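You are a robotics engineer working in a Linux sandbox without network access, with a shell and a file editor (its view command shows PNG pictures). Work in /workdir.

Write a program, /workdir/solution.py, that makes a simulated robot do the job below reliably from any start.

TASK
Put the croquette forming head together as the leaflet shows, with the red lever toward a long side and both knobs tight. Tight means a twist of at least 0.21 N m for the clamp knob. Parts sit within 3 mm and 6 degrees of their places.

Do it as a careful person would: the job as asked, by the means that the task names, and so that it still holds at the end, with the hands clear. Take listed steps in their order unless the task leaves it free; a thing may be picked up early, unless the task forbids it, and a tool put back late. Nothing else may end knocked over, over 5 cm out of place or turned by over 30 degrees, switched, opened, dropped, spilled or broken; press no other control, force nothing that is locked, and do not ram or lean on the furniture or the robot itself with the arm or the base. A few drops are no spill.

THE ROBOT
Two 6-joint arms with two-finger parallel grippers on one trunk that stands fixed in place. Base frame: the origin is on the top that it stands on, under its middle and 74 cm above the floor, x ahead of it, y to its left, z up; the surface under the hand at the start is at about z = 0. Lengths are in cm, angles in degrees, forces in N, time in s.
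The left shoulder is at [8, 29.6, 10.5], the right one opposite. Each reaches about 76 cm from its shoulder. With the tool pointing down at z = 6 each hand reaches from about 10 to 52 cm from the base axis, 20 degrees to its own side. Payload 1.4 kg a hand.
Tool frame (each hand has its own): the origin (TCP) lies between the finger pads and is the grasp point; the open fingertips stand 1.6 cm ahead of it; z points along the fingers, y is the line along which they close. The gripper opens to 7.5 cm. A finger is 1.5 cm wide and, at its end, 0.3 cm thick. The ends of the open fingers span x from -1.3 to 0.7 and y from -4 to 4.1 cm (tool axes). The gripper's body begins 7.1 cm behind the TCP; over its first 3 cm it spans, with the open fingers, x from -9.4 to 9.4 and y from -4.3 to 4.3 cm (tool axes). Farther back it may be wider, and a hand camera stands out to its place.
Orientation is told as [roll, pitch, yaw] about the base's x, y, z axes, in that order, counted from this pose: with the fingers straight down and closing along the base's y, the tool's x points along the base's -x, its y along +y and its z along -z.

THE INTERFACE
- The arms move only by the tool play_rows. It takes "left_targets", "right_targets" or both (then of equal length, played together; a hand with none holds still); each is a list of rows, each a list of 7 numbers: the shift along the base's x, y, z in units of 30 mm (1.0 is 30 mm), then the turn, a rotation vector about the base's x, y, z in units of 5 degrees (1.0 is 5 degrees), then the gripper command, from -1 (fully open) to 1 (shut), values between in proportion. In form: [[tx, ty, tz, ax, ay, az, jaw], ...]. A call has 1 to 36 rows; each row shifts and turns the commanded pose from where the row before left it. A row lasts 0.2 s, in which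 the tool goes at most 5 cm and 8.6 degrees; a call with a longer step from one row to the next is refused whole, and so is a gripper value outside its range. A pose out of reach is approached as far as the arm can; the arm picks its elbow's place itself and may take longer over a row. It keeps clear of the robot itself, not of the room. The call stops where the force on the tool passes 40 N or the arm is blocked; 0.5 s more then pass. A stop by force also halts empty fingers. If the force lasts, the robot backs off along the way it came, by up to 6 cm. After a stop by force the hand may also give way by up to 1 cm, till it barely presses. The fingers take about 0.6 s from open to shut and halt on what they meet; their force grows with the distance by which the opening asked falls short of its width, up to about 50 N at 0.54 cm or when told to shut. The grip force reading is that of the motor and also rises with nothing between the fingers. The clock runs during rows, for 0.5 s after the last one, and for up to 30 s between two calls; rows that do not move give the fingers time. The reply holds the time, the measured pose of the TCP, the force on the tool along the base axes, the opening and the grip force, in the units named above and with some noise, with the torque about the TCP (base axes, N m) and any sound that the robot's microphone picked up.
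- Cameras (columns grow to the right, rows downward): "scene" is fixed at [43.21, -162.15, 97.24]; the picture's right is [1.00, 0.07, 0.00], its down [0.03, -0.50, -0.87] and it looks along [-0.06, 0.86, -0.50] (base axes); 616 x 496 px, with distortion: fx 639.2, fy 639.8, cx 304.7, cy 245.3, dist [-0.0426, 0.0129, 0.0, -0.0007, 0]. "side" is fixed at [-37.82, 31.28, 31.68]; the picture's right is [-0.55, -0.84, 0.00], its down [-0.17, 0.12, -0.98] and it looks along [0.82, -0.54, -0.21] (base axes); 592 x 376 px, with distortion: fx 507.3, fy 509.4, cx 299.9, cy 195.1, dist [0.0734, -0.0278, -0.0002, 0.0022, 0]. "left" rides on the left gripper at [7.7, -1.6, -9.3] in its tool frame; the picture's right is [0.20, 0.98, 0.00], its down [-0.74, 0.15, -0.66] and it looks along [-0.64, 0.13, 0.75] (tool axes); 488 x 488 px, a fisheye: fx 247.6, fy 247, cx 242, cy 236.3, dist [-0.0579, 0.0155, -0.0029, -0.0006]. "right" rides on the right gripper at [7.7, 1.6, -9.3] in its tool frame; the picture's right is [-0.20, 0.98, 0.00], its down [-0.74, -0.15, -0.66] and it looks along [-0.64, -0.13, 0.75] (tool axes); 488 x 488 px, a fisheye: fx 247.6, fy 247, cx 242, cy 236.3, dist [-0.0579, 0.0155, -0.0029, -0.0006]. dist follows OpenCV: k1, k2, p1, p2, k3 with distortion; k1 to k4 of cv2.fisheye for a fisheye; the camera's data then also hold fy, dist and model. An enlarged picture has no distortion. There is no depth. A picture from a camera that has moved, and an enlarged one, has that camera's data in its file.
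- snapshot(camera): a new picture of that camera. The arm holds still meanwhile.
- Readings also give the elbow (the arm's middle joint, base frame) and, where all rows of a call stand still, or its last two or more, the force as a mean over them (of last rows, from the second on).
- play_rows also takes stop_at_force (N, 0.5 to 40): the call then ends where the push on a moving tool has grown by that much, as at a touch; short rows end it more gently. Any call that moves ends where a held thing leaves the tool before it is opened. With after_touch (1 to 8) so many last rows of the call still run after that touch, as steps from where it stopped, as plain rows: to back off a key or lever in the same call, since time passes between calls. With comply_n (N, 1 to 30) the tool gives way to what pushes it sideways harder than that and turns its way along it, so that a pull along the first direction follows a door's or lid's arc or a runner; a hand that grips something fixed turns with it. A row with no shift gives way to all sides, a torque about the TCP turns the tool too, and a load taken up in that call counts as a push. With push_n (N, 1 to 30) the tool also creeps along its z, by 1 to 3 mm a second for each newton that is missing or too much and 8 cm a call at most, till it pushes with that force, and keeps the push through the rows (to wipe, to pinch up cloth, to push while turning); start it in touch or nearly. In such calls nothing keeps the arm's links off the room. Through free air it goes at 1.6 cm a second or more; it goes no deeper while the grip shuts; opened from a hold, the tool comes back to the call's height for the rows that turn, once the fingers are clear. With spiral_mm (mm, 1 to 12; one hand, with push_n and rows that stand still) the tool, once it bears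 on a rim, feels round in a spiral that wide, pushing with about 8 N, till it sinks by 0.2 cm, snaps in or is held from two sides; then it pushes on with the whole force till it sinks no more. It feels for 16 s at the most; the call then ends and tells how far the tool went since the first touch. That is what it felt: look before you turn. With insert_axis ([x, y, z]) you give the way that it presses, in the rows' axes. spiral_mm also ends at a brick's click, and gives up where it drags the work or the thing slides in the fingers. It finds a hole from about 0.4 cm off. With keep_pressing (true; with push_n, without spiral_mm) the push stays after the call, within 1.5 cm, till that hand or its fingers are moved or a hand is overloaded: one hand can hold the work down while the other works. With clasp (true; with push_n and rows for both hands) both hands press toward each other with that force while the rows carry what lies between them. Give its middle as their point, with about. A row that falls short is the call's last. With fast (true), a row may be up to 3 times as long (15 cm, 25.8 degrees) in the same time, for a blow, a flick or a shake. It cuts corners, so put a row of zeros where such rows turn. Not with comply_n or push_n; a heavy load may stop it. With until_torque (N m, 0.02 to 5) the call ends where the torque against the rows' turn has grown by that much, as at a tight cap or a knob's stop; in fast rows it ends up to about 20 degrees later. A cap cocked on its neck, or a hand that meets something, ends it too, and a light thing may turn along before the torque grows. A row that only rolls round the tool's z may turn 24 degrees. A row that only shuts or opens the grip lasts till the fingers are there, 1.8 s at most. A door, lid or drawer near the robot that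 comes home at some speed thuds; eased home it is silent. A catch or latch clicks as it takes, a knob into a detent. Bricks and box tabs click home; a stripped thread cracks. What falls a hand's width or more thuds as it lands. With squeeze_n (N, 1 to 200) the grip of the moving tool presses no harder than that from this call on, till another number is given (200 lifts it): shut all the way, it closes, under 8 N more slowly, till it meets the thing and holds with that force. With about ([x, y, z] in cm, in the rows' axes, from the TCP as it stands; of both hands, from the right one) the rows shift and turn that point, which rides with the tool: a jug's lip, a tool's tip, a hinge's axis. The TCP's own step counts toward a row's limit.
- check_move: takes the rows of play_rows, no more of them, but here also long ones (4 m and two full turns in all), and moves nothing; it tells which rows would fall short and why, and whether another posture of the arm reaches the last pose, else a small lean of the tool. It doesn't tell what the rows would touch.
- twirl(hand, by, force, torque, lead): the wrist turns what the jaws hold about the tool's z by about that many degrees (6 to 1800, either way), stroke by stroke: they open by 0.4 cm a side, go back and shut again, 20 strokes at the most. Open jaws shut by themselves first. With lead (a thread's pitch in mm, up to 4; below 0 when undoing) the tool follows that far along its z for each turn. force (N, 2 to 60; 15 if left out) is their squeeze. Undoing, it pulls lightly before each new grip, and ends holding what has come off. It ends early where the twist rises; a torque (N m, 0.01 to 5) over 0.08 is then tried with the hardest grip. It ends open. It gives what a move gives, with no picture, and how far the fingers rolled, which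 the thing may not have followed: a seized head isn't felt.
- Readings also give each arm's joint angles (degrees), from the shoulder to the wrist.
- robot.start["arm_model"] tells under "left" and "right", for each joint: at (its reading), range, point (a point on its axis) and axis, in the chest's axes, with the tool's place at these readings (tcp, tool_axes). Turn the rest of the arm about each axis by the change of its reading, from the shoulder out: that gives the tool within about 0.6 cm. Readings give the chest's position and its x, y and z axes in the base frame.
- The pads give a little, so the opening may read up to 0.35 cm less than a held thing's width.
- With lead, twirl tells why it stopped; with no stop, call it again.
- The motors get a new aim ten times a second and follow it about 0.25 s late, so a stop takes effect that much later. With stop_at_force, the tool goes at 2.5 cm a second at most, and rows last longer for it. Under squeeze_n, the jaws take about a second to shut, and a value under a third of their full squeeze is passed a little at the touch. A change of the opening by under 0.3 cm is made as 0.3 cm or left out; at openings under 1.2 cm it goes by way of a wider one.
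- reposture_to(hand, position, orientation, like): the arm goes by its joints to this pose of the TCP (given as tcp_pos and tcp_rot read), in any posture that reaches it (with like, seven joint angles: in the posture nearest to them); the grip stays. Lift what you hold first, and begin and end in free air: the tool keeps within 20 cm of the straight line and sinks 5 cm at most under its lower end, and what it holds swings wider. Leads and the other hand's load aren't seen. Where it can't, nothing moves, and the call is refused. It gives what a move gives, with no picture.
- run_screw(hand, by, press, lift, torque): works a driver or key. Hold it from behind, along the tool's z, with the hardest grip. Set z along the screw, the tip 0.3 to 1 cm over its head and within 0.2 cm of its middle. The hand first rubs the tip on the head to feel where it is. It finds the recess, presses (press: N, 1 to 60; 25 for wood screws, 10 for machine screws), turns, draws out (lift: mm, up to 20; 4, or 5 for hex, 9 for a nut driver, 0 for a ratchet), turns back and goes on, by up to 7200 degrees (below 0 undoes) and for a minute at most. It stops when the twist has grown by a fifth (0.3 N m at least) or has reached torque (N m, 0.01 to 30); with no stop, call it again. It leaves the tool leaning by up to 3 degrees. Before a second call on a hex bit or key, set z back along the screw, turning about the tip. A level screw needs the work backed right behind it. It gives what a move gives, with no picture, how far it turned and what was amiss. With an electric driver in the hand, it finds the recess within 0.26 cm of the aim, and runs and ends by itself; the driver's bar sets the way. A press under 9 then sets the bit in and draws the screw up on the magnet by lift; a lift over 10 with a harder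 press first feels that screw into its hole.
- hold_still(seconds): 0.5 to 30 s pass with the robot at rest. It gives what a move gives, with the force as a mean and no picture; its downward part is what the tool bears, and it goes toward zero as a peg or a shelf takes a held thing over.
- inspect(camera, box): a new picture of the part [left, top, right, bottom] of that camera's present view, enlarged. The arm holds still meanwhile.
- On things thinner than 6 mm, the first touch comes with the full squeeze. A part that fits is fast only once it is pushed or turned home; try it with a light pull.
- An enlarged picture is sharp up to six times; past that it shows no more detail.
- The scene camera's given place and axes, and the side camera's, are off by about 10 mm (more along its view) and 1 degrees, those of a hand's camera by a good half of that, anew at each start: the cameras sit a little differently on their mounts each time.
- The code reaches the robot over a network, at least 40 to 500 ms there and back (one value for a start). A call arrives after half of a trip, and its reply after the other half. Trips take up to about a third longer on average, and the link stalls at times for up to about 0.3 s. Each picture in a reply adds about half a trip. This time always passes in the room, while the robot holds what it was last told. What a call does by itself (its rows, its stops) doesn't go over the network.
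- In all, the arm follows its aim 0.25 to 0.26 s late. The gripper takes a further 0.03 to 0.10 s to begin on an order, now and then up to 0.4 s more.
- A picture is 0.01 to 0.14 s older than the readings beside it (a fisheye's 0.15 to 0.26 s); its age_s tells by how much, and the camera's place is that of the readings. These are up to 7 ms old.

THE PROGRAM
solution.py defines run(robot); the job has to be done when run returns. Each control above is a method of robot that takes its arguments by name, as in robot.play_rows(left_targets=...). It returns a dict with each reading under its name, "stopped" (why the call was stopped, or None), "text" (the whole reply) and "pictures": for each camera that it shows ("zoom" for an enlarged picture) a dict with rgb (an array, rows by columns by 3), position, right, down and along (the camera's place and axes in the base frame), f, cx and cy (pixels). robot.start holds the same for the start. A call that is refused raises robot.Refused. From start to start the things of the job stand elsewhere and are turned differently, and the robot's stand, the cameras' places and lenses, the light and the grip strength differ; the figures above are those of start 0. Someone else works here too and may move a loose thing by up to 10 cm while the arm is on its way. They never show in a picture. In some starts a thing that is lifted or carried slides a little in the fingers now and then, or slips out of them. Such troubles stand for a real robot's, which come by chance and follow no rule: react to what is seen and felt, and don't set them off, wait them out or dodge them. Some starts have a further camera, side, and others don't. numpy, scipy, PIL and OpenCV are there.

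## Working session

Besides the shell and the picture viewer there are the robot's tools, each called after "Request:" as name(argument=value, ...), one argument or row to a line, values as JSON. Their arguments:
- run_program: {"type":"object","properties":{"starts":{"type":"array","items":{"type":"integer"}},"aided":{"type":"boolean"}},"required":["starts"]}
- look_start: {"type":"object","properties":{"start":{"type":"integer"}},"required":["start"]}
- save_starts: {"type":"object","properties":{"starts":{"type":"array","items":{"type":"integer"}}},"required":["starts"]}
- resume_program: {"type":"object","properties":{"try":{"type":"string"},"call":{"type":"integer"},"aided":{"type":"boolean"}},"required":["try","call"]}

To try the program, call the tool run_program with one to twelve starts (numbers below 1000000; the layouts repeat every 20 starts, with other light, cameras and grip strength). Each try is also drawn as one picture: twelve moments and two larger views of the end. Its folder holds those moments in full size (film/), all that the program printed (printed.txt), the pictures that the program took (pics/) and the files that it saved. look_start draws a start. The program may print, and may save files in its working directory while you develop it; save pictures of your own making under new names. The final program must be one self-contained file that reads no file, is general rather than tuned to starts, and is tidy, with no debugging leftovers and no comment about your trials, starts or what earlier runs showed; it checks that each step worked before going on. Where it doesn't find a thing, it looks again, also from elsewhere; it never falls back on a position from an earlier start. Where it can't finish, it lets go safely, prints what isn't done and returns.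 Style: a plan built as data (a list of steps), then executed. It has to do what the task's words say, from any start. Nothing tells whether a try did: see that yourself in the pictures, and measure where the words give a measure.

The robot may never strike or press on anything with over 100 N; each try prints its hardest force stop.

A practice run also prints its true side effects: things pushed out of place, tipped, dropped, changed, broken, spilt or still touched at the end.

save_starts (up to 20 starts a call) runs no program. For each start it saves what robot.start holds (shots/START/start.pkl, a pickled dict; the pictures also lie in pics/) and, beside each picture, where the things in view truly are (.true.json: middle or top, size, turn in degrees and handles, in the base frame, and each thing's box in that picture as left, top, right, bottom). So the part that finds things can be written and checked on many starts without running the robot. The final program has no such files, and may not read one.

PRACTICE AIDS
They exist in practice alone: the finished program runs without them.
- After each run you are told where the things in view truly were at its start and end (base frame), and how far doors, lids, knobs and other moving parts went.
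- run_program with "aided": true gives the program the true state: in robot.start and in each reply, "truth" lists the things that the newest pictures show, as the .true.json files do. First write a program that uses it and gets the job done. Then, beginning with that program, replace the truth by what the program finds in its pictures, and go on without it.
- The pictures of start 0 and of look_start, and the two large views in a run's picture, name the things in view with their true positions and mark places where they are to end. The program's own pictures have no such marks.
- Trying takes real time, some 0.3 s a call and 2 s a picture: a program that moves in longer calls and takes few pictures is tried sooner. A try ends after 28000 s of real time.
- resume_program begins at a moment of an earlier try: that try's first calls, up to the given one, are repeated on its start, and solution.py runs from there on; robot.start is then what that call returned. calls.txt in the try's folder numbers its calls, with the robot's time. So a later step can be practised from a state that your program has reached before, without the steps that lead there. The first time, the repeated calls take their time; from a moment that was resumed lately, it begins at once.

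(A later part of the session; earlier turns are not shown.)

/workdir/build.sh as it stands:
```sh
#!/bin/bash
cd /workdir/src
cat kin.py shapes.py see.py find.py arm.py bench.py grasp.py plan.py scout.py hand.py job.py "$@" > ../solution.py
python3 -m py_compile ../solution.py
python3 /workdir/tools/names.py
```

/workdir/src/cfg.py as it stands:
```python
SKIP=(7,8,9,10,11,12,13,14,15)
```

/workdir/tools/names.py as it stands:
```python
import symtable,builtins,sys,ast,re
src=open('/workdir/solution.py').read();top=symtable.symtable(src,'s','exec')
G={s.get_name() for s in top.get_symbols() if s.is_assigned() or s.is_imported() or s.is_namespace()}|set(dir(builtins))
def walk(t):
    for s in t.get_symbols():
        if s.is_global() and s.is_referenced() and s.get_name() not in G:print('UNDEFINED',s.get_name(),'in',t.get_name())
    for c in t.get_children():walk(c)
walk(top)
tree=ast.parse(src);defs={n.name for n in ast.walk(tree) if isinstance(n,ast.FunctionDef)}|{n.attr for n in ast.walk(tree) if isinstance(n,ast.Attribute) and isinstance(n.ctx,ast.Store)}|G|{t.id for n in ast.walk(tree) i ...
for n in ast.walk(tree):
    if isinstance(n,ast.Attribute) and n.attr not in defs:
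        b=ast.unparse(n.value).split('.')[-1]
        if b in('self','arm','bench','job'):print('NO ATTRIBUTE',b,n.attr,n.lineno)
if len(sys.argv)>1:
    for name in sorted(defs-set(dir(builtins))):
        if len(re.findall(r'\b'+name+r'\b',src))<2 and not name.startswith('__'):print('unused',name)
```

```bash
cd /workdir; cp -r src /tmp/src_wip11; cp /tmp/src_bak10/find.py src/find.py; : > src/cfg.py; ./build.sh; wc solution.py; python3 tools/names.py x; sed -n 1,470p solution.py
```

```text
 2101 12358 98365 solution.py
unused run
"""Puts the croquette forming head together with the right arm and its camera.

The arm surveys the table, learns its own errors from the base plate, and then works through PLAN. Every part is taken
and lined up by fitting its model's edges to pictures, and is checked at its seat before the next step begins. After a
mishap the table is looked over again and the step is repeated. Lengths are in cm; poses are 4 x 4 matrices.
"""
from collections import Counter, namedtuple
from contextlib import suppress
from functools import lru_cache
from itertools import groupby, product

import cv2
import numpy as np
from scipy.optimize import least_squares
from scipy.spatial import ConvexHull
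from scipy.spatial.transform import Rotation


# ---------------------------------------------------------------- poses and kinematics

UP = np.array([0.0, 0.0, 1.0])
DOWN_AXES = np.diag([-1.0, 1.0, -1.0])


def turn(vec):
    """Rotation matrix of a rotation vector (radians)."""
    x, y, z = vec
    a = (x * x + y * y + z * z) ** 0.5
    if a < 1e-12:
        return np.eye(3)
    k = np.array([[0, -z, y], [z, 0, -x], [-y, x, 0]]) / a
    return np.eye(3) + np.sin(a) * k + (1 - np.cos(a)) * k @ k


def turn_of(R):
    return Rotation.from_matrix(R).as_rotvec()


def about_z(deg):
    return turn([0, 0, np.radians(deg)])


def pose(R=None, p=(0, 0, 0)):
    T = np.eye(4)
    if R is not None:
        T[:3, :3] = R
    T[:3, 3] = p
    return T


def flat(x, y, yaw=0.0, z=0.0):
    return pose(about_z(yaw), (x, y, z))


def inv(T):
    return pose(T[:3, :3].T, -T[:3, :3].T @ T[:3, 3])


def apply(T, P):
    return np.asarray(P, float) @ T[:3, :3].T + T[:3, 3]


def nudge(T, d):
    """T shifted by d[:3] and turned by d[3:] in its own frame."""
    return T @ pose(turn(d[3:]), d[:3])


def gap(A, B):
    """The d for which nudge(A, d) is B."""
    D = inv(A) @ B
    return np.r_[D[:3, 3], turn_of(D[:3, :3])]


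def yaw_of(T):
    return np.degrees(np.arctan2(T[1, 0] - T[0, 1], T[0, 0] + T[1, 1]))


def wrap(deg, period=360.0):
    return (deg + period / 2) % period - period / 2


def unit(v):
    v = np.asarray(v, float)
    return v / (np.linalg.norm(v, axis=-1, keepdims=True) + 1e-12)


def nearest_rotation(M):
    u, _, vt = np.linalg.svd(M)
    return u @ vt


def cross(a, b):
    return np.array([a[1] * b[2] - a[2] * b[1], a[2] * b[0] - a[0] * b[2], a[0] * b[1] - a[1] * b[0]])


def polar(r, deg):
    return r * np.cos(np.radians(deg)), r * np.sin(np.radians(deg))


def angle_about(axis, a, b):
    """The turn about the axis that takes a toward b (radians)."""
    return np.arctan2(axis @ cross(a, b), a @ b - (a @ axis) * (b @ axis))


def raised(T, height, up=UP):
    return pose(T[:3, :3], T[:3, 3] + height * up)


def tool_pose(p, yaw, lean=0.0):
    """The tool pointing down, turned by yaw, its fingers then swung away from the camera by lean."""
    return pose(about_z(yaw) @ turn([0, -np.radians(lean), 0]) @ DOWN_AXES, p)


class Chain:
    """Forward and inverse kinematics of one arm, in the base frame."""

    JOINTS = [0, 1, 3, 4, 5, 6]

    def __init__(self, start, side):
        m = start["arm_model"][side]
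        chest = np.array(start["chest position"])
        self.zero = np.radians(m["at"])[self.JOINTS]
        self.limits = np.radians(m["range"])[self.JOINTS]
        self.limits[2, 0] = np.radians(22)
        self.points = P = np.array(m["point"])[self.JOINTS] + chest
        self.axes = A = unit(np.array(m["axis"])[self.JOINTS])
        self.tool = pose(nearest_rotation(np.array(m["tool_axes"]).T), m["tcp"] + chest)
        self.wrist = P[5] + A[5] * ((P[4] - P[5]) @ A[5])
        self.base = np.r_[P[0, :2], 0.0]

    def forward(self, q):
        T = self.tool
        for point, axis, angle in zip(self.points[::-1], self.axes[::-1], (q - self.zero)[::-1]):
            R = turn(axis * angle)
            T = pose(R, point - R @ point) @ T
        return T

    def inverse(self, T):
        """The elbow-up joint angles that come nearest to T (limits not applied)."""
        P, A, d = self.points, self.axes, np.zeros(6)
        D = T @ inv(self.tool)
        wrist = apply(D, self.wrist) - P[0]
        d[0] = angle_about(A[0], self.wrist - P[0], wrist)
        back = turn(-d[0] * A[0])
        R = back @ D[:3, :3]
        pitch = angle_about(A[1], A[5], R @ A[5])
        pitched = turn(pitch * A[1])
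        span = P[0] + back @ wrist + pitched @ (P[3] - self.wrist) - P[1]
        upper, fore, span = (v - A[1] * (v @ A[1]) for v in (P[2] - P[1], P[3] - P[2], span))
        bend = (span @ span - upper @ upper - fore @ fore) / (2 * np.sqrt((upper @ upper) * (fore @ fore)))
        d[2] = np.arccos(np.clip(bend, -1, 1)) - angle_about(A[1], upper, fore)
        d[1] = angle_about(A[1], upper + turn(d[2] * A[1]) @ fore, span)
        d[3] = pitch - d[1] - d[2]
        d[4] = angle_about(A[4], A[5], pitched.T @ R @ A[5])
        d[5] = angle_about(A[5], A[4], (pitched @ turn(d[4] * A[4])).T @ R @ A[4])
        return wrap(self.zero + d, 2 * np.pi)

    def margins(self, q):
        """Degrees from each joint to its nearer limit."""
        return np.degrees(np.minimum(q - self.limits[:, 0], self.limits[:, 1] - q))


# ---------------------------------------------------------------- part models (cm)

def arc(cx, cy, r, a0=0.0, a1=360.0, step=0.1):
    n = max(4, int(abs(np.radians(a1 - a0)) * r / step), int(abs(a1 - a0) / 10))
    a = np.radians(np.linspace(a0, a1, n + 1))
    return np.c_[cx + r * np.cos(a), cy + r * np.sin(a)]


def resample(loop, step=0.1):
    """Evenly spaced points and unit tangents of a closed outline."""
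    loop = np.vstack([loop, loop[:1]])
    seg = np.diff(loop, axis=0)
    length = np.hypot(*seg.T)
    keep = length > 1e-9
    first, seg, length = loop[:-1][keep], seg[keep], length[keep]
    ends = np.cumsum(length)
    n = max(24, int(ends[-1] / step))
    s = (np.arange(n) + 0.5) * ends[-1] / n
    i = np.searchsorted(ends, s)
    along = seg[i] / length[i, None]
    return first[i] + along * (s - ends[i] + length[i])[:, None], along


class Slab:
    """An outline with round holes, extruded from z0 to z1."""

    CELL = 0.04

    def __init__(self, outline, holes, z0, z1):
        self.z0, self.z1, self.holes, self.depth = z0, z1, holes, None
        self.outline = outline
        self.middle = (outline.min(0) + outline.max(0)) / 2
        self.radius = np.hypot(*(outline - self.middle).T).max()

    def tiers(self):
        """Outlines, each with the height that the body has within it."""
        return [(self.z1, self.outline)]

    def inside(self, xy):
        """How deep points lie within the outline (negative outside)."""
        half = self.radius + 1.0
        if self.depth is None:
            n = int(2 * half / self.CELL) + 1
            mask = np.zeros((n, n), np.uint8)
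            for loop, filled in [(self.outline, 1)] + [(arc(*hole), 0) for hole in self.holes]:
                cells = np.round((loop - self.middle + half) / self.CELL * 16).astype(np.int32)
                cv2.fillPoly(mask, [cells], filled, shift=4)
            self.depth = (cv2.distanceTransform(mask, cv2.DIST_L2, 5) - 1.0
                          - cv2.distanceTransform(1 - mask, cv2.DIST_L2, 5)) * self.CELL
        ij = np.clip(((xy - self.middle + half) / self.CELL + 0.5).astype(int), 0, len(self.depth) - 1)
        return self.depth[ij[..., 1], ij[..., 0]]

    def blocks(self, P, eye, grow):
        """Which sight lines from the points P to the eye pass through the slab."""
        d = eye - P
        dz = np.where(np.abs(d[:, 2]) < 1e-6, 1e-6, d[:, 2])
        ta, tb = (self.z0 - grow - P[:, 2]) / dz, (self.z1 + grow - P[:, 2]) / dz
        o, e = P[:, :2] - self.middle, d[:, :2]
        a, b = (e * e).sum(1) + 1e-9, (o * e).sum(1)
        disc = b * b - a * ((o * o).sum(1) - (self.radius + grow) ** 2)
        root = np.sqrt(np.maximum(disc, 0))
        t0 = np.maximum(np.maximum(np.minimum(ta, tb), (-b - root) / a), 0)
        t1 = np.minimum(np.minimum(np.maximum(ta, tb), (-b + root) / a), 1)
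        hit = (disc > 0) & (t1 > t0)
        i = np.nonzero(hit)[0]
        if len(i):
            t = t0[i, None] + (t1 - t0)[i, None] * np.linspace(0, 1, 9)
            hit[i] = (self.inside(P[i, None, :2] + t[..., None] * e[i, None]) > -grow).any(1)
        return hit


class Solid:
    """The convex hull of some points."""

    def __init__(self, points):
        self.points, self.planes = points, ConvexHull(points).equations

    def tiers(self):
        z = self.points[:, 2]
        chords = np.linspace(self.points[:, None], self.points[None], 60).reshape(-1, 3)
        return [(level + 1.0, cv2.convexHull(chords[chords[:, 2] >= level, :2].astype(np.float32))[:, 0])
                for level in np.arange(z.min(), z.max() - 0.5, 1.0)]

    def blocks(self, P, eye, grow):
        at_point = P @ self.planes[:, :3].T + self.planes[:, 3] - grow
        at_eye = self.planes[:, :3] @ eye + self.planes[:, 3] - grow
        t = at_point / (at_point - at_eye + 1e-9)
        enters = np.where(at_point > 0, np.where(at_eye > 0, 2, t), 0).max(1)
        return enters < np.where(at_eye > 0, t, 1).min(1)


class Shape:
    """A part as edges to look for in pictures and slabs that hide them."""

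    def __init__(self):
        self.points, self.tangents = np.zeros((0, 3)), np.zeros((0, 3))
        self.posts, self.slabs = [], []

    def rim(self, loop, z):
        p, t = resample(loop)
        self.points = np.vstack([self.points, np.c_[p, np.full(len(p), z)]])
        self.tangents = np.vstack([self.tangents, np.c_[t, np.zeros(len(t))]])
        return self

    def line(self, corners, step=0.1):
        for a, b in zip(corners[:-1], corners[1:]):
            n = max(1, int(np.linalg.norm(b - a) / step))
            self.points = np.vstack([self.points, a + (b - a) * (np.arange(n)[:, None] + 0.5) / n])
            self.tangents = np.vstack([self.tangents, np.tile(unit(b - a), (n, 1))])
        return self

    def slab(self, outline, holes, z0, z1, corners=()):
        self.slabs.append(Slab(outline, holes, z0, z1))
        for loop in [outline] + [arc(*h) for h in holes]:
            self.rim(loop, z0)
            self.rim(loop, z1)
        self.posts += [(x, y, 0.0, z0, z1) for x, y in corners]
        return self

    def post(self, x, y, r, z0, z1, bevel=0.0, bore=0.0, mouth=0.0, foot=True):
        """An upright cylinder with a bevelled top and, optionally, a countersunk bore."""
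        self.slabs.append(Slab(arc(x, y, r), [(x, y, bore + mouth)] if bore else [], z0, z1 - bevel))
        self.posts.append((x, y, r, z0, z1 - bevel))
        self.rim(arc(x, y, r), z1 - bevel)
        if foot:
            self.rim(arc(x, y, r), z0)
        if bevel:
            self.slabs.append(Slab(arc(x, y, r - bevel / 2), [(x, y, bore + mouth)] if bore else [], z0, z1))
            self.rim(arc(x, y, r - bevel), z1)
        if bore:
            self.rim(arc(x, y, bore + mouth), z1)
        if mouth:
            self.rim(arc(x, y, bore), z1 - mouth)
        return self

    def edges(self, eye):
        """Edge points and tangents, with the posts' outlines as seen from the eye."""
        P, T = [self.points], [self.tangents]
        for x, y, r, z0, z1 in self.posts:
            n = max(3, int((z1 - z0) / 0.1))
            z = z0 + (z1 - z0) * (np.arange(n) + 1.0) / (n + 1)
            reach = np.hypot(eye[0] - x, eye[1] - y)
            if reach < 1.5 * r:
                continue
            toward, spread = np.arctan2(eye[1] - y, eye[0] - x), np.arccos(r / reach)
            for a in (toward + spread, toward - spread)[:2 if r else 1]:
                P.append(np.c_[np.full(n, x + r * np.cos(a)), np.full(n, y + r * np.sin(a)), z])
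                T.append(np.tile(UP, (n, 1)))
        return np.vstack(P), np.vstack(T)

    def blocks(self, P, eye, grow):
        hit = np.zeros(len(P), bool)
        for slab in self.slabs:
            hit |= slab.blocks(P, eye, grow)
        return hit


# Each part's frame has its origin on its underside; a jaw's origin is where the plate's middle will be.
PLATE_TOP, STUD_X, STUD_TOP, PIN_TOP = 1.6, 7.84, 7.28, 2.71
PIN = np.array([4.695, 0.577, 0.0])
PEG = np.array([2.905, 1.112, 0.0])
JAW_TOP, RING_TOP, SLEEVE_TOP, BRIDGE_TOP, KNOB_TOP, NOZZLE_TOP, TUBE_TOP = 1.4, 0.6, 3.2, 1.0, 1.8, 3.4, 4.4
SPIGOT, SHANK, LEVER = 0.9, 3.0, 8.6
JAW_TIP = np.array([0.152, 1.16])
SIXTHS = [about_z(60 * k) for k in range(6)]


def plate_shape():
    quadrants = ((1, 1, 0), (-1, 1, 90), (-1, -1, 180), (1, -1, 270))
    outline = np.vstack([arc(x * 7.91, y * 4.905, 1.58, a, a + 90) for x, y, a in quadrants])
    plate = Shape().slab(outline, [(0, 0, 1.56)], 0.48, PLATE_TOP)
    for R in SIXTHS:
        plate.post(*(R @ PIN)[:2], 0.295, PLATE_TOP, PIN_TOP, bevel=0.11)
    for x in (STUD_X, -STUD_X):
        plate.post(x, 0, 0.385, PLATE_TOP, STUD_TOP, bevel=0.06)
    return plate


def jaw_shape():
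    sector = np.vstack([JAW_TIP, arc(0, 0, 5.802, -19.15, 39.2)])
    jaw = Shape().slab(sector, [(*PIN[:2], 0.375)], 0.02, JAW_TOP - 0.015, corners=sector[[0, 1, -1]])
    return jaw.post(*PEG[:2], 0.6, JAW_TOP - 0.015, 3.0, bevel=0.15, foot=False)


def ring_shape():
    outline = np.vstack([arc(0, 0, 5.585, -77.5, 257.5), arc(0, -8.7, 1.21, 180, 360)])
    holes = [(0, 0, 1.495)] + [(*(R @ [2.891, 1.112, 0])[:2], 0.755) for R in SIXTHS]
    return Shape().slab(outline, holes, 0, RING_TOP).post(0, -LEVER, 0.895, RING_TOP, 3.4, bevel=0.2)


def bridge_shape():
    outline = np.vstack([arc(7.8, 0, 1.571, -81, 81), [[0.23, 2.768], [-0.23, 2.768]],
                         arc(-7.8, 0, 1.571, 99, 261), [[-0.23, -2.768], [0.23, -2.768]]])
    return Shape().slab(outline, [(0, 0, 1.576), (7.8, 0, 0.49), (-7.8, 0, 0.49)], 0.03, BRIDGE_TOP - 0.01)


def stepped_shape(head, foot, shoulder, top, bore, mouth=0.0):
    """A bored cylinder of radius head on a narrower one of radius foot."""
    shape = Shape().post(0, 0, head, shoulder, top, bore=bore, mouth=mouth)
    return shape.post(0, 0, foot, 0.07, shoulder).rim(arc(0, 0, bore), 0.07)


def leaflet_shape():
    """The leaflet on its leaning stand, with the lines between its drawings."""
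    def on_board(x, up):
        return np.array([x, up * np.sin(np.radians(27.3)), up * np.cos(np.radians(27.3))])

    leaflet = Shape().line([on_board(-21, 29.6), on_board(-21, 0), on_board(21, 0), on_board(21, 29.6)], 0.4)
    for up in (9.6, 18.1, 26.5):
        leaflet.line([on_board(-20, up), on_board(20, up)], 1.0)
    for x in (-10, 0, 10):
        leaflet.line([on_board(x, 1), on_board(x, 26.5)], 1.0)
    corners = [p for x in (-21, 21) for p in (on_board(x, 0), on_board(x, 29.6), (x, 19.3, 0))]
    leaflet.slabs.append(Solid(np.array(corners)))
    return leaflet


SHAPES = {
    "leaflet": leaflet_shape(),
    "plate": plate_shape(),
    "jaw": jaw_shape(),
    "ring": ring_shape(),
    "sleeve": Shape().post(0, 0, 0.89, 0.03, SLEEVE_TOP - 0.02, bore=0.45, mouth=0.1),
    "bridge": bridge_shape(),
    "knob": Shape().post(0, 0, 1.472, 0.38, KNOB_TOP, bore=0.455).post(0, 0, 1.05, 0, 0.38).rim(arc(0, 0, 0.43), 0.03),
    "nozzle": stepped_shape(1.985, 1.49, SPIGOT + 0.02, NOZZLE_TOP - 0.01, bore=0.855, mouth=0.145),
    "tube": stepped_shape(1.185, 0.8, SHANK + 0.01, TUBE_TOP - 0.01, bore=0.505),
}

# Cross sections of a finger from its tip up: front z, x and outer y; back z, x and outer y; inner y.
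FINGER = np.array([[1.6, 0.5, 0.28, 1.6, -0.53, 0.17, 0.0], [1.27, 0.52, 0.335, 1.0, -1.07, 0.27, -0.02],
                   [-1.16, 0.536, 0.76, -0.63, -2.61, 0.8, 0.05], [-3.2, 0.556, 1.6, -3.17, -4.86, 1.7, 0.21],
                   [-4.6, 0.6, 2.15, -4.1, -7.0, 2.2, 0.3], [-6.0, 0.6, 2.3, -4.6, -9.3, 2.3, 0.35]])
FINGER_TIP, FULL_OPENING = 1.6, 7.5


def box_corners(xs, ys, zs):
    return np.array([(x, y, z) for x in xs for y in ys for z in zs], float)


def stands_shape(base):
    """The robot's own column and the feet of its arms; base is where one arm stands."""
    stands = Shape().post(0, 0, 5.0, 0, 4.5).post(0, 0, 3.2, 0, 45)
    for y in (base[1], -base[1]):
        foot = box_corners((0.5, 9), (y - 10, y + 10), (0,))[[0, 1, 3, 2], :2]
        stands.post(base[0], y, 5.2, 0, 22).slab(foot, [], 0, 0.6)
    return stands


def finger_corners(opening):
    """Per finger and section: the front inner, front outer, back outer and back inner corner (tool frame)."""
    one = np.array([[(xf, yi, zf), (xf, yf, zf), (xb, yb, zb), (xb, yi, zb)] for zf, xf, yf, zb, xb, yb, yi in FINGER])
    one[..., 1] += opening / 2
    return one, one * [1, -1, 1]


def gripper_shape(opening):
    """The gripper as what it hides from the hand's camera."""
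    shape = Shape()
    for finger in finger_corners(opening):
        shape.slabs += [Solid(finger[i:i + 2].reshape(-1, 3)) for i in range(len(FINGER) - 1)]
    shape.slabs.append(Solid(box_corners((-9.3, 1.4), (-6.3, 6.3), (-22, -6.0))))
    return shape


def finger_outline(opening):
    """The edges of the open fingers that stand out against the table."""
    shape = Shape()
    for finger in finger_corners(opening):
        shape.line(np.vstack([finger[3::-1, 1], finger[0, 0], finger[:4, 3]]), 0.04)
    return shape


def patch(a, b, c, step=0.55):
    """Points that fill the parallelogram with the corner a and its neighbours b and c."""
    a, b, c = (np.asarray(v, float) for v in (a, b, c))
    s, t = (np.linspace(0, 1, 2 + int(np.linalg.norm(v - a) / step)) for v in (b, c))
    return (a + s[:, None, None] * (b - a) + t[:, None] * (c - a)).reshape(-1, 3)


@lru_cache(maxsize=None)
def hand_points(opening):
    """Points on those sides of the fingers, gripper, camera and wrist that could touch things (tool frame)."""
    points = []
    for finger in finger_corners(opening):
        for low, high in zip(finger[:-1], finger[1:]):
            for corners in np.linspace(low, high, 2 + int(np.abs(high - low).max() / 0.45)):
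                for a, b in zip(corners, np.roll(corners, -1, axis=0)):
                    points.append(np.linspace(a, b, 2 + int(np.abs(a - b).max() / 0.9)))
    half = max(4.4, opening / 2 + 2.6)
    points.append(patch((-9.4, -half, -6.2), (1.4, -half, -6.2), (-9.4, half, -6.2), 0.8))
    points.append(patch((1.4, -half, -6.2), (1.4, -half, -9.0), (1.4, half, -6.2), 0.8))
    camera = [(6.2, -8.9), (9.3, -8.9), (10.1, -10.1), (10.1, -12.5)]
    for (x0, z0), (x1, z1) in zip(camera[:-1], camera[1:]):
        points.append(patch((x0, -0.6, z0), (x1, -0.6, z1), (x0, 3.8, z0), 0.8))
    for z in (-13.0, -20.0):
        wrist = arc(-4.4, 0, 7.0, step=1.0)
        points.append(np.c_[wrist, np.full(len(wrist), z)])
    return np.vstack(points)


# ---------------------------------------------------------------- pictures and edge fitting

GAMMA, EDGE_LEVEL, EDGE_NOISE = 2.0, 5.0, 2.0
# X: the fitted pose; info: how firmly the picture fixes it; share: how many of the count edge points were found.
Fit = namedtuple("Fit", "X info share count")
```

```bash
cd /workdir; sed -n 470,900p solution.py
```

```text
class View:
    """A picture with its lens; T is where its camera is believed to be."""

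    def __init__(self, picture):
        self.rgb = np.ascontiguousarray(picture["rgb"])
        self.f, self.cx, self.cy = picture["f"], picture["cx"], picture["cy"]
        self.fy = picture.get("fy", self.f)
        self.fisheye = picture["dist"] if picture.get("model") == "fisheye" else None
        axes = np.array([picture["right"], picture["down"], picture["along"]]).T
        self.read = pose(nearest_rotation(axes), picture["position"])
        self.T = self.read
        self.image = cv2.GaussianBlur(((self.rgb.astype(np.float32) + 8) / 128) ** GAMMA, (0, 0), 0.7)
        self.hidden, self.field = [], (None, None)

    def project(self, P):
        """Pixels of points given in the camera's frame."""
        x, y, z = P[..., 0], P[..., 1], P[..., 2]
        if self.fisheye is None:
            s = 1 / np.maximum(z, 1e-3)
        else:
            r = np.hypot(x, y) + 1e-9
            a = np.arctan2(r, z)
            b, k = np.minimum(a, 1.3) ** 2, self.fisheye
            s = a * (1 + b * (k[0] + b * (k[1] + b * (k[2] + b * k[3])))) / r
        return np.stack([self.cx + self.f * s * x, self.cy + self.fy * s * y], -1)

    def shows(self, uv, rim=4):
        h, w = self.rgb.shape[:2]
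        ok = (uv[..., 0] > rim) & (uv[..., 1] > rim) & (uv[..., 0] < w - 1 - rim) & (uv[..., 1] < h - 1 - rim)
        if self.fisheye is not None:
            ok &= np.hypot(uv[..., 0] - self.cx, uv[..., 1] - self.cy) < 1.04 * self.f - rim
        return ok

    def clear(self, P, grow=0.12):
        """Which points (camera frame) are in the picture and not behind what the hand brings along."""
        ok = self.shows(self.project(P)) & (P[:, 2] > 0)
        for shape, B in self.hidden:
            back = inv(B)
            ok[ok] = ~shape.blocks(apply(back, P[ok]), back[:3, 3], grow)
        return ok

    def directions(self, blur):
        if self.field[0] != blur:
            self.field = blur, edge_directions(self.image, blur)
        return self.field[1]

    def sample(self, uv, image=None):
        uv = uv.astype(np.float32)
        return cv2.remap(self.image if image is None else image, uv[..., 0], uv[..., 1],
                         cv2.INTER_LINEAR, borderMode=cv2.BORDER_REPLICATE)


class Edges:
    """The edge points that bodies [(shape, pose in the frame X)] show, X being given in the camera's frame."""

    def __init__(self, view, bodies, X, others=(), most=700):
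        P, T = [], []
        for shape, B in bodies:
            p, t = shape.edges(inv(X @ B)[:3, 3])
            P.append(apply(B, p))
            T.append(t @ B[:3, :3].T)
        P, T = np.vstack(P), np.vstack(T)
        index = np.nonzero(view.shows(view.project(apply(X, P))))[0]
        index = index[::1 + len(index) // (6 * most)]
        index = index[view.clear(apply(X, P[index]))]
        berth = 0.12 if view.fisheye is None else 0.4
        blockers = [(s, X @ B, -0.035) for s, B in bodies] + [(s, B, berth) for s, B in others]
        for shape, B, grow in blockers:
            back = inv(B)
            index = index[~shape.blocks(apply(back @ X, P[index]), back[:3, 3], grow)]
        if len(index) > most:
            index = index[np.linspace(0, len(index) - 1, most).astype(int)]
        self.view, self.P, self.T = view, P[index], T[index]

    def seen(self, X):
        """Pixels, unit normals, and the normal shift per nudge of X."""
        P, T = apply(X, self.P), self.T @ X[:3, :3].T
        uv = self.view.project(P)
        along = unit(self.view.project(P + 0.01 * T) - uv)
        normal = np.c_[-along[:, 1], along[:, 0]]
        m = unit(np.cross(P, T))
        gain = ((self.view.project(P + 0.01 * m) - uv) * normal).sum(1) / 0.01
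        m = (m * gain[:, None]) @ X[:3, :3]
        return uv, normal, np.c_[m, np.cross(self.P, m)]

    def keep_off(self, X, rivals):
        """Leave out the points beside which one of the rival edges (pixels, normals) runs the same way."""
        (uv, normal, _), (rival_uv, rival_normal, _) = self.seen(X), rivals
        near = np.linalg.norm(uv[:, None] - rival_uv, axis=2) < 18
        alone = ~(near & (np.abs(normal @ rival_normal.T) > 0.93)).any(1)
        self.P, self.T = self.P[alone], self.T[alone]

    def peaks(self, uv, normal, reach):
        """Offsets (pixels) and weights of the edges found along each normal."""
        line = uv[:, None] + np.arange(-reach - 2, reach + 3)[None, :, None] * normal[:, None]
        along = np.c_[normal[:, 1], -normal[:, 0]][:, None]
        rows = [self.view.sample(line + s * along) for s in (-1.5, 0, 1.5)]
        mean = sum(rows) / 3
        g = np.linalg.norm(mean[:, 2:] - mean[:, :-2], axis=2) / 2
        a, b, c = g[:, :-2], g[:, 1:-1], g[:, 2:]
        offset = np.arange(-reach, reach + 1) + np.clip(0.5 * (a - c) / np.minimum(a - 2 * b + c, -1e-9), -0.5, 0.5)
        sideways = np.linalg.norm(rows[2] - rows[0], axis=2)[:, 2:-2] / 3
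        strength = np.maximum(b - sideways, 0) * ((b >= a) & (b > c)) / mean[:, 2:-2].mean(2) ** (1 - 0.5 / GAMMA)
        strength *= 64 / GAMMA
        return offset, strength ** 2 / (strength ** 2 + EDGE_LEVEL ** 2)


def fit_edges(view, bodies, X, spread, others=(), reach=10, prior=None, rivals=None):
    """Refine the pose X (in the camera's frame); spread is the prior's standard deviation per nudge."""
    prior = X if prior is None else prior
    spread = np.asarray(spread, float)
    stiff = np.diag(1 / spread ** 2) if spread.ndim == 1 else np.linalg.inv(spread)
    info, share, count = np.zeros((6, 6)), 0.0, 0
    widths = [w for w in (reach / 2.0, reach / 4.0) if w > 1.6] + [1.5, 1.0]
    for stage, width in enumerate(widths):
        if stage in (0, len(widths) - 2):
            edges = Edges(view, bodies, X, others)
            if rivals:
                edges.keep_off(X, rivals)
        count = len(edges.P)
        if count < 12:
            return Fit(X, np.zeros((6, 6)), 0.0, count)
        uv, normal, J = edges.seen(X)
        offset, strength = edges.peaks(uv, normal, int(2.5 * width + 2))
        d, pull = np.zeros(6), gap(X, prior)
        for _ in range(6):
            miss = offset - (J @ d)[:, None]
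            w = strength * np.exp(-0.5 * (miss / width) ** 2)
            w /= w.sum(1, keepdims=True) + 0.15
            weight = w.sum(1)
            info = (J.T * weight) @ J / (EDGE_NOISE * width) ** 2
            d = np.linalg.solve(info + stiff, J.T @ (w * offset).sum(1) / (EDGE_NOISE * width) ** 2 + stiff @ pull)
        X, share = nudge(X, d), weight.mean()
    return Fit(X, info, share, count)


def best_shift(view, bodies, X, grid, others=(), blur=2.0):
    """Of the poses nudge(X, d) for d in grid, the one whose edges agree best with the picture."""
    edges = Edges(view, bodies, X, others, most=260)
    if len(edges.P) < 12:
        return X, 0.0
    field = view.directions(blur)
    uv, normal, _ = edges.seen(X)
    kind = direction_index(normal)
    P = edges.P + grid[:, None, :3] + np.cross(grid[:, None, 3:], edges.P)
    at = np.round(view.project(apply(X, P))).astype(int)
    h, w = field.shape[1:]
    score = field[kind, np.clip(at[..., 1], 0, h - 1), np.clip(at[..., 0], 0, w - 1)].mean(1)
    return nudge(X, grid[np.argmax(score)]), float(score.max()) / 255


def direction_index(normal):
    return np.round(np.arctan2(normal[:, 1], normal[:, 0]) / np.pi * 8).astype(int) % 8


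def edge_directions(image, blur):
    """For eight directions, how much each pixel lies on an edge with that normal (0 to 255)."""
    image = 128 * image ** (0.5 / GAMMA)
    gx, gy = cv2.Sobel(image, cv2.CV_32F, 1, 0, scale=0.125), cv2.Sobel(image, cv2.CV_32F, 0, 1, scale=0.125)
    xx, xy, yy = (cv2.GaussianBlur((a * b).sum(2), (0, 0), 0.8) for a, b in ((gx, gx), (gx, gy), (gy, gy)))
    power = cv2.magnitude(xx - yy, 2 * xy) + 1e-6
    level, cosine, sine = 255 * power / (power + EDGE_LEVEL ** 2), (xx - yy) / power, 2 * xy / power
    layers, size = np.zeros((8, *level.shape), np.uint8), 2 * int(blur / 2) + 1
    for layer, angle in zip(layers, range(0, 360, 45)):
        x, y = map(float, polar(1, angle))
        along = cv2.dilate(level * np.maximum(x * cosine + y * sine, 0) ** 2, np.ones((size, size)))
        layer[1:-1, 1:-1] = cv2.GaussianBlur(along, (0, 0), blur / 2)[1:-1, 1:-1]
    return layers


def lattice(*spans):
    """All nudges on a grid; each span is (half width, step) or None."""
    axes = [np.arange(-round(s[0] / s[1]), round(s[0] / s[1]) + 1) * s[1] if s else [0.0] for s in spans]
    return np.stack(np.meshgrid(*axes, indexing="ij"), -1).reshape(-1, 6)


# ---------------------------------------------------------------- finding things on the table

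FACES = {"plate": PLATE_TOP, "ring": RING_TOP, "bridge": BRIDGE_TOP, "jaw": JAW_TOP,
         "nozzle": NOZZLE_TOP, "sleeve": SLEEVE_TOP, "knob": KNOB_TOP, "tube": TUBE_TOP}
PERIODS = {"plate": 180, "ring": 360, "bridge": 180, "jaw": 360}
# The parts that can fall over, by how many degrees they lean on their sides, and those that differ end from end.
LYING = {"sleeve": 90, "knob": 90, "nozzle": 90, "tube": 82.7}
TWO_ENDED = ("knob", "nozzle", "tube")
# How far off a pose may be (cm and radians) before it is fitted.
UNCALIBRATED = np.array([1.5, 1.5, 1.5, 0.08, 0.08, 0.1])
CALIBRATED = np.array([0.5, 0.5, 0.25, 0.012, 0.012, 0.05])
RESTING = np.array([0.6, 0.6, 0.2, 0.008, 0.008, 0.1])


def middle_of(kind):
    """The middle of a part's main body, in its own frame."""
    return np.array([3.5, 0.9, 0.0]) if kind == "jaw" else FACES[kind] / 2 * UP * (kind in LYING)


def has_fallen(T):
    return T[2, 2] < 0.5


def tilts_of(kind):
    """The ways in which a part can rest, as degrees of tilt."""
    return [0] + [LYING.get(kind)] * (kind in LYING) + [180] * (kind in TWO_ENDED)


def heading_of(T):
    return np.degrees(np.arctan2(T[1, 2], T[0, 2])) if has_fallen(T) else yaw_of(T)


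def about_middle(kind, T):
    """A part as a body in a level frame at its middle, and that frame's pose."""
    middle = pose(about_z(heading_of(T)), apply(T, middle_of(kind)))
    return [(SHAPES[kind], inv(middle) @ T)], middle


def resting(kind, x, y, heading, tilt=0):
    """The pose of a part that rests on the table with its middle at x, y."""
    if not tilt:
        return flat(x, y, heading) @ pose(p=-middle_of(kind) * (1, 1, 0))
    T = flat(x, y, heading) @ pose(turn([0, np.radians(tilt), 0])) @ pose(p=-middle_of(kind))
    return raised(T, -apply(T, SHAPES[kind].points)[:, 2].min())


def laid_flat(kind, T):
    tilt = min(tilts_of(kind), key=lambda tilt: abs(np.cos(np.radians(tilt)) - T[2, 2]))
    return resting(kind, *apply(T, middle_of(kind))[:2], heading_of(T), tilt)


def overturned(kind, T):
    """The pose of a round part that has been turned end over end where it is."""
    return laid_flat(kind, T @ pose(DOWN_AXES, 2 * middle_of(kind)))


def plan_of(kind, tilt):
    """The edges by which a resting part is known from above: their points, their tangents and their height."""
    shape, T, lying = SHAPES[kind], resting(kind, 0, 0, 0, tilt), 0 < tilt < 180
    points, tangents = shape.edges(np.array([-100.0, 0, 0])) if lying else (shape.points, shape.tangents)
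    level = apply(T, middle_of(kind))[2] if lying else FACES[kind]
    chosen = np.nonzero(np.abs(apply(T, points)[:, 2] - level) < (0.4 if lying else 0.09))[0]
    chosen = chosen[np.linspace(0, len(chosen) - 1, 90 if lying or kind in PERIODS else 48).astype(int)]
    return apply(T, points[chosen]), tangents[chosen] @ T[:3, :3].T, level


class Overhead:
    """A picture redrawn as the level z would look from straight above."""

    def __init__(self, view, z=1.4, centre=None, half=36.0, cell=0.15, steepest=66):
        self.view, self.z, self.cell, self.eye = view, z, cell, view.T[:3, 3]
        self.corner = (self.eye[:2] if centre is None else centre[:2]) - half
        self.n = 4 * int(half / cell / 2)
        P = self.places(np.stack(np.meshgrid(np.arange(self.n), np.arange(self.n)), -1))
        seen = apply(inv(view.T), P)
        uv = view.project(seen)
        self.image = view.sample(uv)
        clear = view.clear(seen[2::4, 2::4].reshape(-1, 3), 0.2).reshape(self.n // 4, -1)
        self.valid = cv2.resize(clear.astype(np.float32), None, fx=4, fy=4) > 0.9
        self.valid &= unit(self.eye - P)[..., 2] > np.cos(np.radians(steepest))
        self.fields = {}

    def places(self, cells):
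        return np.concatenate([self.corner + self.cell * cells, np.full(cells.shape[:-1] + (1,), self.z)], -1)

    def field(self, blur, stride):
        if (blur, stride) not in self.fields:
            self.fields[blur, stride] = (edge_directions(self.image, blur) * self.valid)[:, ::stride, ::stride]
        return self.fields[blur, stride]

    def matches(self, kind, most, tilt=0, slack=0.0, least=0.3):
        """The likeliest poses of a part that rests on the table, as (score, pose)."""
        points, tangents, level = plan_of(kind, tilt)
        scale = (self.eye[2] - self.z) / (self.eye[2] - level)
        stride = 2 if kind in PERIODS else 1
        field = self.field(2 * stride + round(slack / self.cell), stride)
        yaws = np.arange(0, 360, 7.5) if 0 < tilt < 180 or kind == "jaw" else np.arange(0, PERIODS.get(kind, 1), 4)
        pad, n = int(12 * scale / self.cell / stride), field.shape[1]
        field = np.pad(field, ((0, 0), (pad, pad), (pad, pad))).astype(np.uint16)
        best, best_yaw = np.zeros((n, n), np.uint16), np.zeros((n, n))
        for yaw in yaws:
            R = about_z(yaw)
            at = np.round(points @ R.T * scale / self.cell / stride).astype(int) + pad
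            normal = tangents @ (about_z(90) @ R).T
            total = np.zeros_like(best)
            for k, (x, y, _) in zip(direction_index(normal), at):
                total += field[k, y:y + n, x:x + n]
            best_yaw[total > best] = yaw
            best = np.maximum(best, total)
        best = best / (255 * len(points))
        found = []
        while len(found) < most and best.max() > least:
            y, x = np.unravel_index(best.argmax(), best.shape)
            p = self.eye + (self.places(stride * np.array([x, y])) - self.eye) / scale
            found.append((float(best[y, x]), resting(kind, p[0], p[1], best_yaw[y, x], tilt)))
            cv2.circle(best, (int(x), int(y)), int(1.2 / self.cell / stride), 0, -1)
        return found


def fit_part(view, kind, T, spread=RESTING, others=(), reach=6):
    """Refine a part's pose T (base frame) in one picture."""
    bodies, middle = about_middle(kind, T)
    eye = inv(view.T)
    fit = fit_edges(view, bodies, eye @ middle, spread, [(s, eye @ B) for s, B in others], reach)
    return fit._replace(X=view.T @ fit.X @ bodies[0][1])


def seek_part(view, kind, T, others, span):
    """Fit a loose part that is expected within span (cm) of the pose T."""
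    bodies, middle = about_middle(kind, T)
    fit = seek(view, bodies, middle, CALIBRATED, others, span)
    return fit._replace(X=fit.X @ bodies[0][1])


def seek(view, bodies, T, spread, others, span=1.0, swing=0.06):
    """Fit bodies that are expected within span (cm) and swing (radians) of the pose T (base frame)."""
    eye = inv(view.T)
    others = [(shape, eye @ B) for shape, B in others]
    across = (span, min(span / 10, 0.1))
    grid = lattice(across, across, None, None, None, (swing, 0.02) if swing else None)
    start, _ = best_shift(view, bodies, eye @ T, grid, others, blur=4)
    fit = fit_edges(view, bodies, start, spread, others, reach=10, prior=eye @ T)
    return fit._replace(X=view.T @ fit.X)


def spot_plate(views, guesses=(), load=()):
    """The pose of the plate, which may bear a load [(shape, seat)], or None if the pictures do not show it."""
    fits = []
    for view in views:
        for T in [*guesses, *(T for _, T in Overhead(view).matches("plate", 2, slack=0.8))]:
            for reach in (14, 6):
                fit = fit_part(view, "plate", T, UNCALIBRATED, [(shape, T @ seat) for shape, seat in load], reach)
                T = fit.X
            fits.append(fit)
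    best = max(fits, key=lambda fit: fit.share * min(1.0, fit.count / 500), default=None)
    return laid_flat("plate", best.X) if best and best.share > 0.42 else None


def vote(views, shape, poses, blur):
    """How well the shape's edges agree with all the pictures, for each of the poses."""
    pick = np.linspace(0, len(shape.points) - 1, 110).astype(int)
    ends = np.r_[shape.points[pick], shape.points[pick] + 0.2 * shape.tangents[pick]]
    scores = np.zeros(len(poses))
    for view in views:
        X = inv(view.T) @ poses
        uv = view.project((ends @ X[:, :3, :3].transpose(0, 2, 1) + X[:, None, :3, 3]).astype(np.float32))
        uv, ahead = uv[:, :len(pick)], uv[:, len(pick):]
        kind = (direction_index((ahead - uv).reshape(-1, 2)).reshape(len(poses), -1) + 4) % 8
        field = view.directions(blur)
        x, y = np.clip(uv + 0.5, 0, len(field[0]) - 1).astype(int).transpose(2, 0, 1)
        scores += ((field[kind, y, x] - field.mean(0, np.float32)[y, x]) * view.shows(uv, 12)).mean(1)
    return scores


def find_leaflet(views, base):
    """The pose of the leaflet, which stands facing the arm's base."""
    shape, rough = SHAPES["leaflet"], []
    offsets = np.array([flat(x, y) for x in np.arange(-36, 37, 2.0) for y in np.arange(36, 76, 1.5)])
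    for yaw in np.arange(-110, 11, 3.0):
        poses = flat(base[0], base[1], yaw) @ offsets
        scores = vote(views, shape, poses, 8)
        rough.append((scores.max(), poses[scores.argmax()]))
    around = np.array([flat(d[0], d[1], d[5]) for d in lattice((2.4, 0.4), (1.6, 0.4), None, None, None, (3, 0.75))])
    poses = np.vstack([T @ around for _, T in sorted(rough, key=lambda r: -r[0])[:5]])
    return poses[vote(views, shape, poses, 3).argmax()]


# ---------------------------------------------------------------- the arm

class Trouble(Exception):
    """A step did not go as it should."""


class Halted(Trouble):
    """The robot ended a move early."""


class Overturned(Trouble):
    """A part turns out to lie the other way round."""


class Unreachable(Trouble):
    """The arm cannot get to a pose."""

    def __init__(self):
        super().__init__("a pose is out of reach")


class Relief:
    """The height of whatever stands on the table, cell by cell."""

    CELL, CORNER, SIZE = 0.25, np.array([-30.0, -90.0]), (580, 520)

    def __init__(self, bodies, floor=0.0):
        self.heights, self.grown = np.full(self.SIZE, floor, np.float32), {}
        tiers = [apply(T, np.c_[outline, np.full(len(outline), z)])
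                 for shape, T in bodies for slab in shape.slabs for z, outline in slab.tiers()]
        tiers = [(points[:, 2].max(), points) for points in tiers]
        for points in (apply(T, shape.points) for shape, T in bodies if has_fallen(T)):
            tiers.append((points[:, 2].max(), points[ConvexHull(points[:, :2]).vertices]))
        for height, outline in sorted(tiers, key=lambda tier: tier[0]):
            cells = np.round((outline[:, :2] - self.CORNER) / self.CELL * 16).astype(np.int32)
            cv2.fillPoly(self.heights, [cells], max(float(height), floor), shift=4)

    def under(self, P, margin):
        """The greatest height within the margin around each point."""
        if margin not in self.grown:
            size = 2 * round(margin / self.CELL) + 1
            self.grown[margin] = cv2.dilate(self.heights, cv2.getStructuringElement(cv2.MORPH_ELLIPSE, (size, size)))
        ij = np.clip(((P[:, :2] - self.CORNER) / self.CELL + 0.5).astype(int), 0, np.array(self.SIZE[::-1]) - 1)
        return self.grown[margin][ij[:, 1], ij[:, 0]]

    def clearance(self, P, margin):
        return float((P[:, 2] - self.under(P, margin)).min())


def read_pose(reply, side):
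    turned = Rotation.from_euler("xyz", reply[side + "_tcp_rot"], degrees=True).as_matrix()
    return pose(turned @ DOWN_AXES, reply[side + "_tcp_pos"])


def rows_along(poses, jaw):
    return [[*map(float, np.r_[(B[:3, 3] - A[:3, 3]) / 3, np.degrees(turn_of(B[:3, :3] @ A[:3, :3].T)) / 5, jaw])]
            for A, B in zip(poses[:-1], poses[1:])]


def between(A, B, t):
    return pose(turn(t * turn_of(B[:3, :3] @ A[:3, :3].T)) @ A[:3, :3], A[:3, 3] + t * (B[:3, 3] - A[:3, 3]))


def paced(poses, speed):
    """The path through the poses as one pose per row, eased at both ends; speed is in cm per row."""
    steps = [max(np.linalg.norm(B[:3, 3] - A[:3, 3]) / speed, np.linalg.norm(gap(A, B)[3:]) / np.radians(7.0))
             for A, B in zip(poses[:-1], poses[1:])]
```

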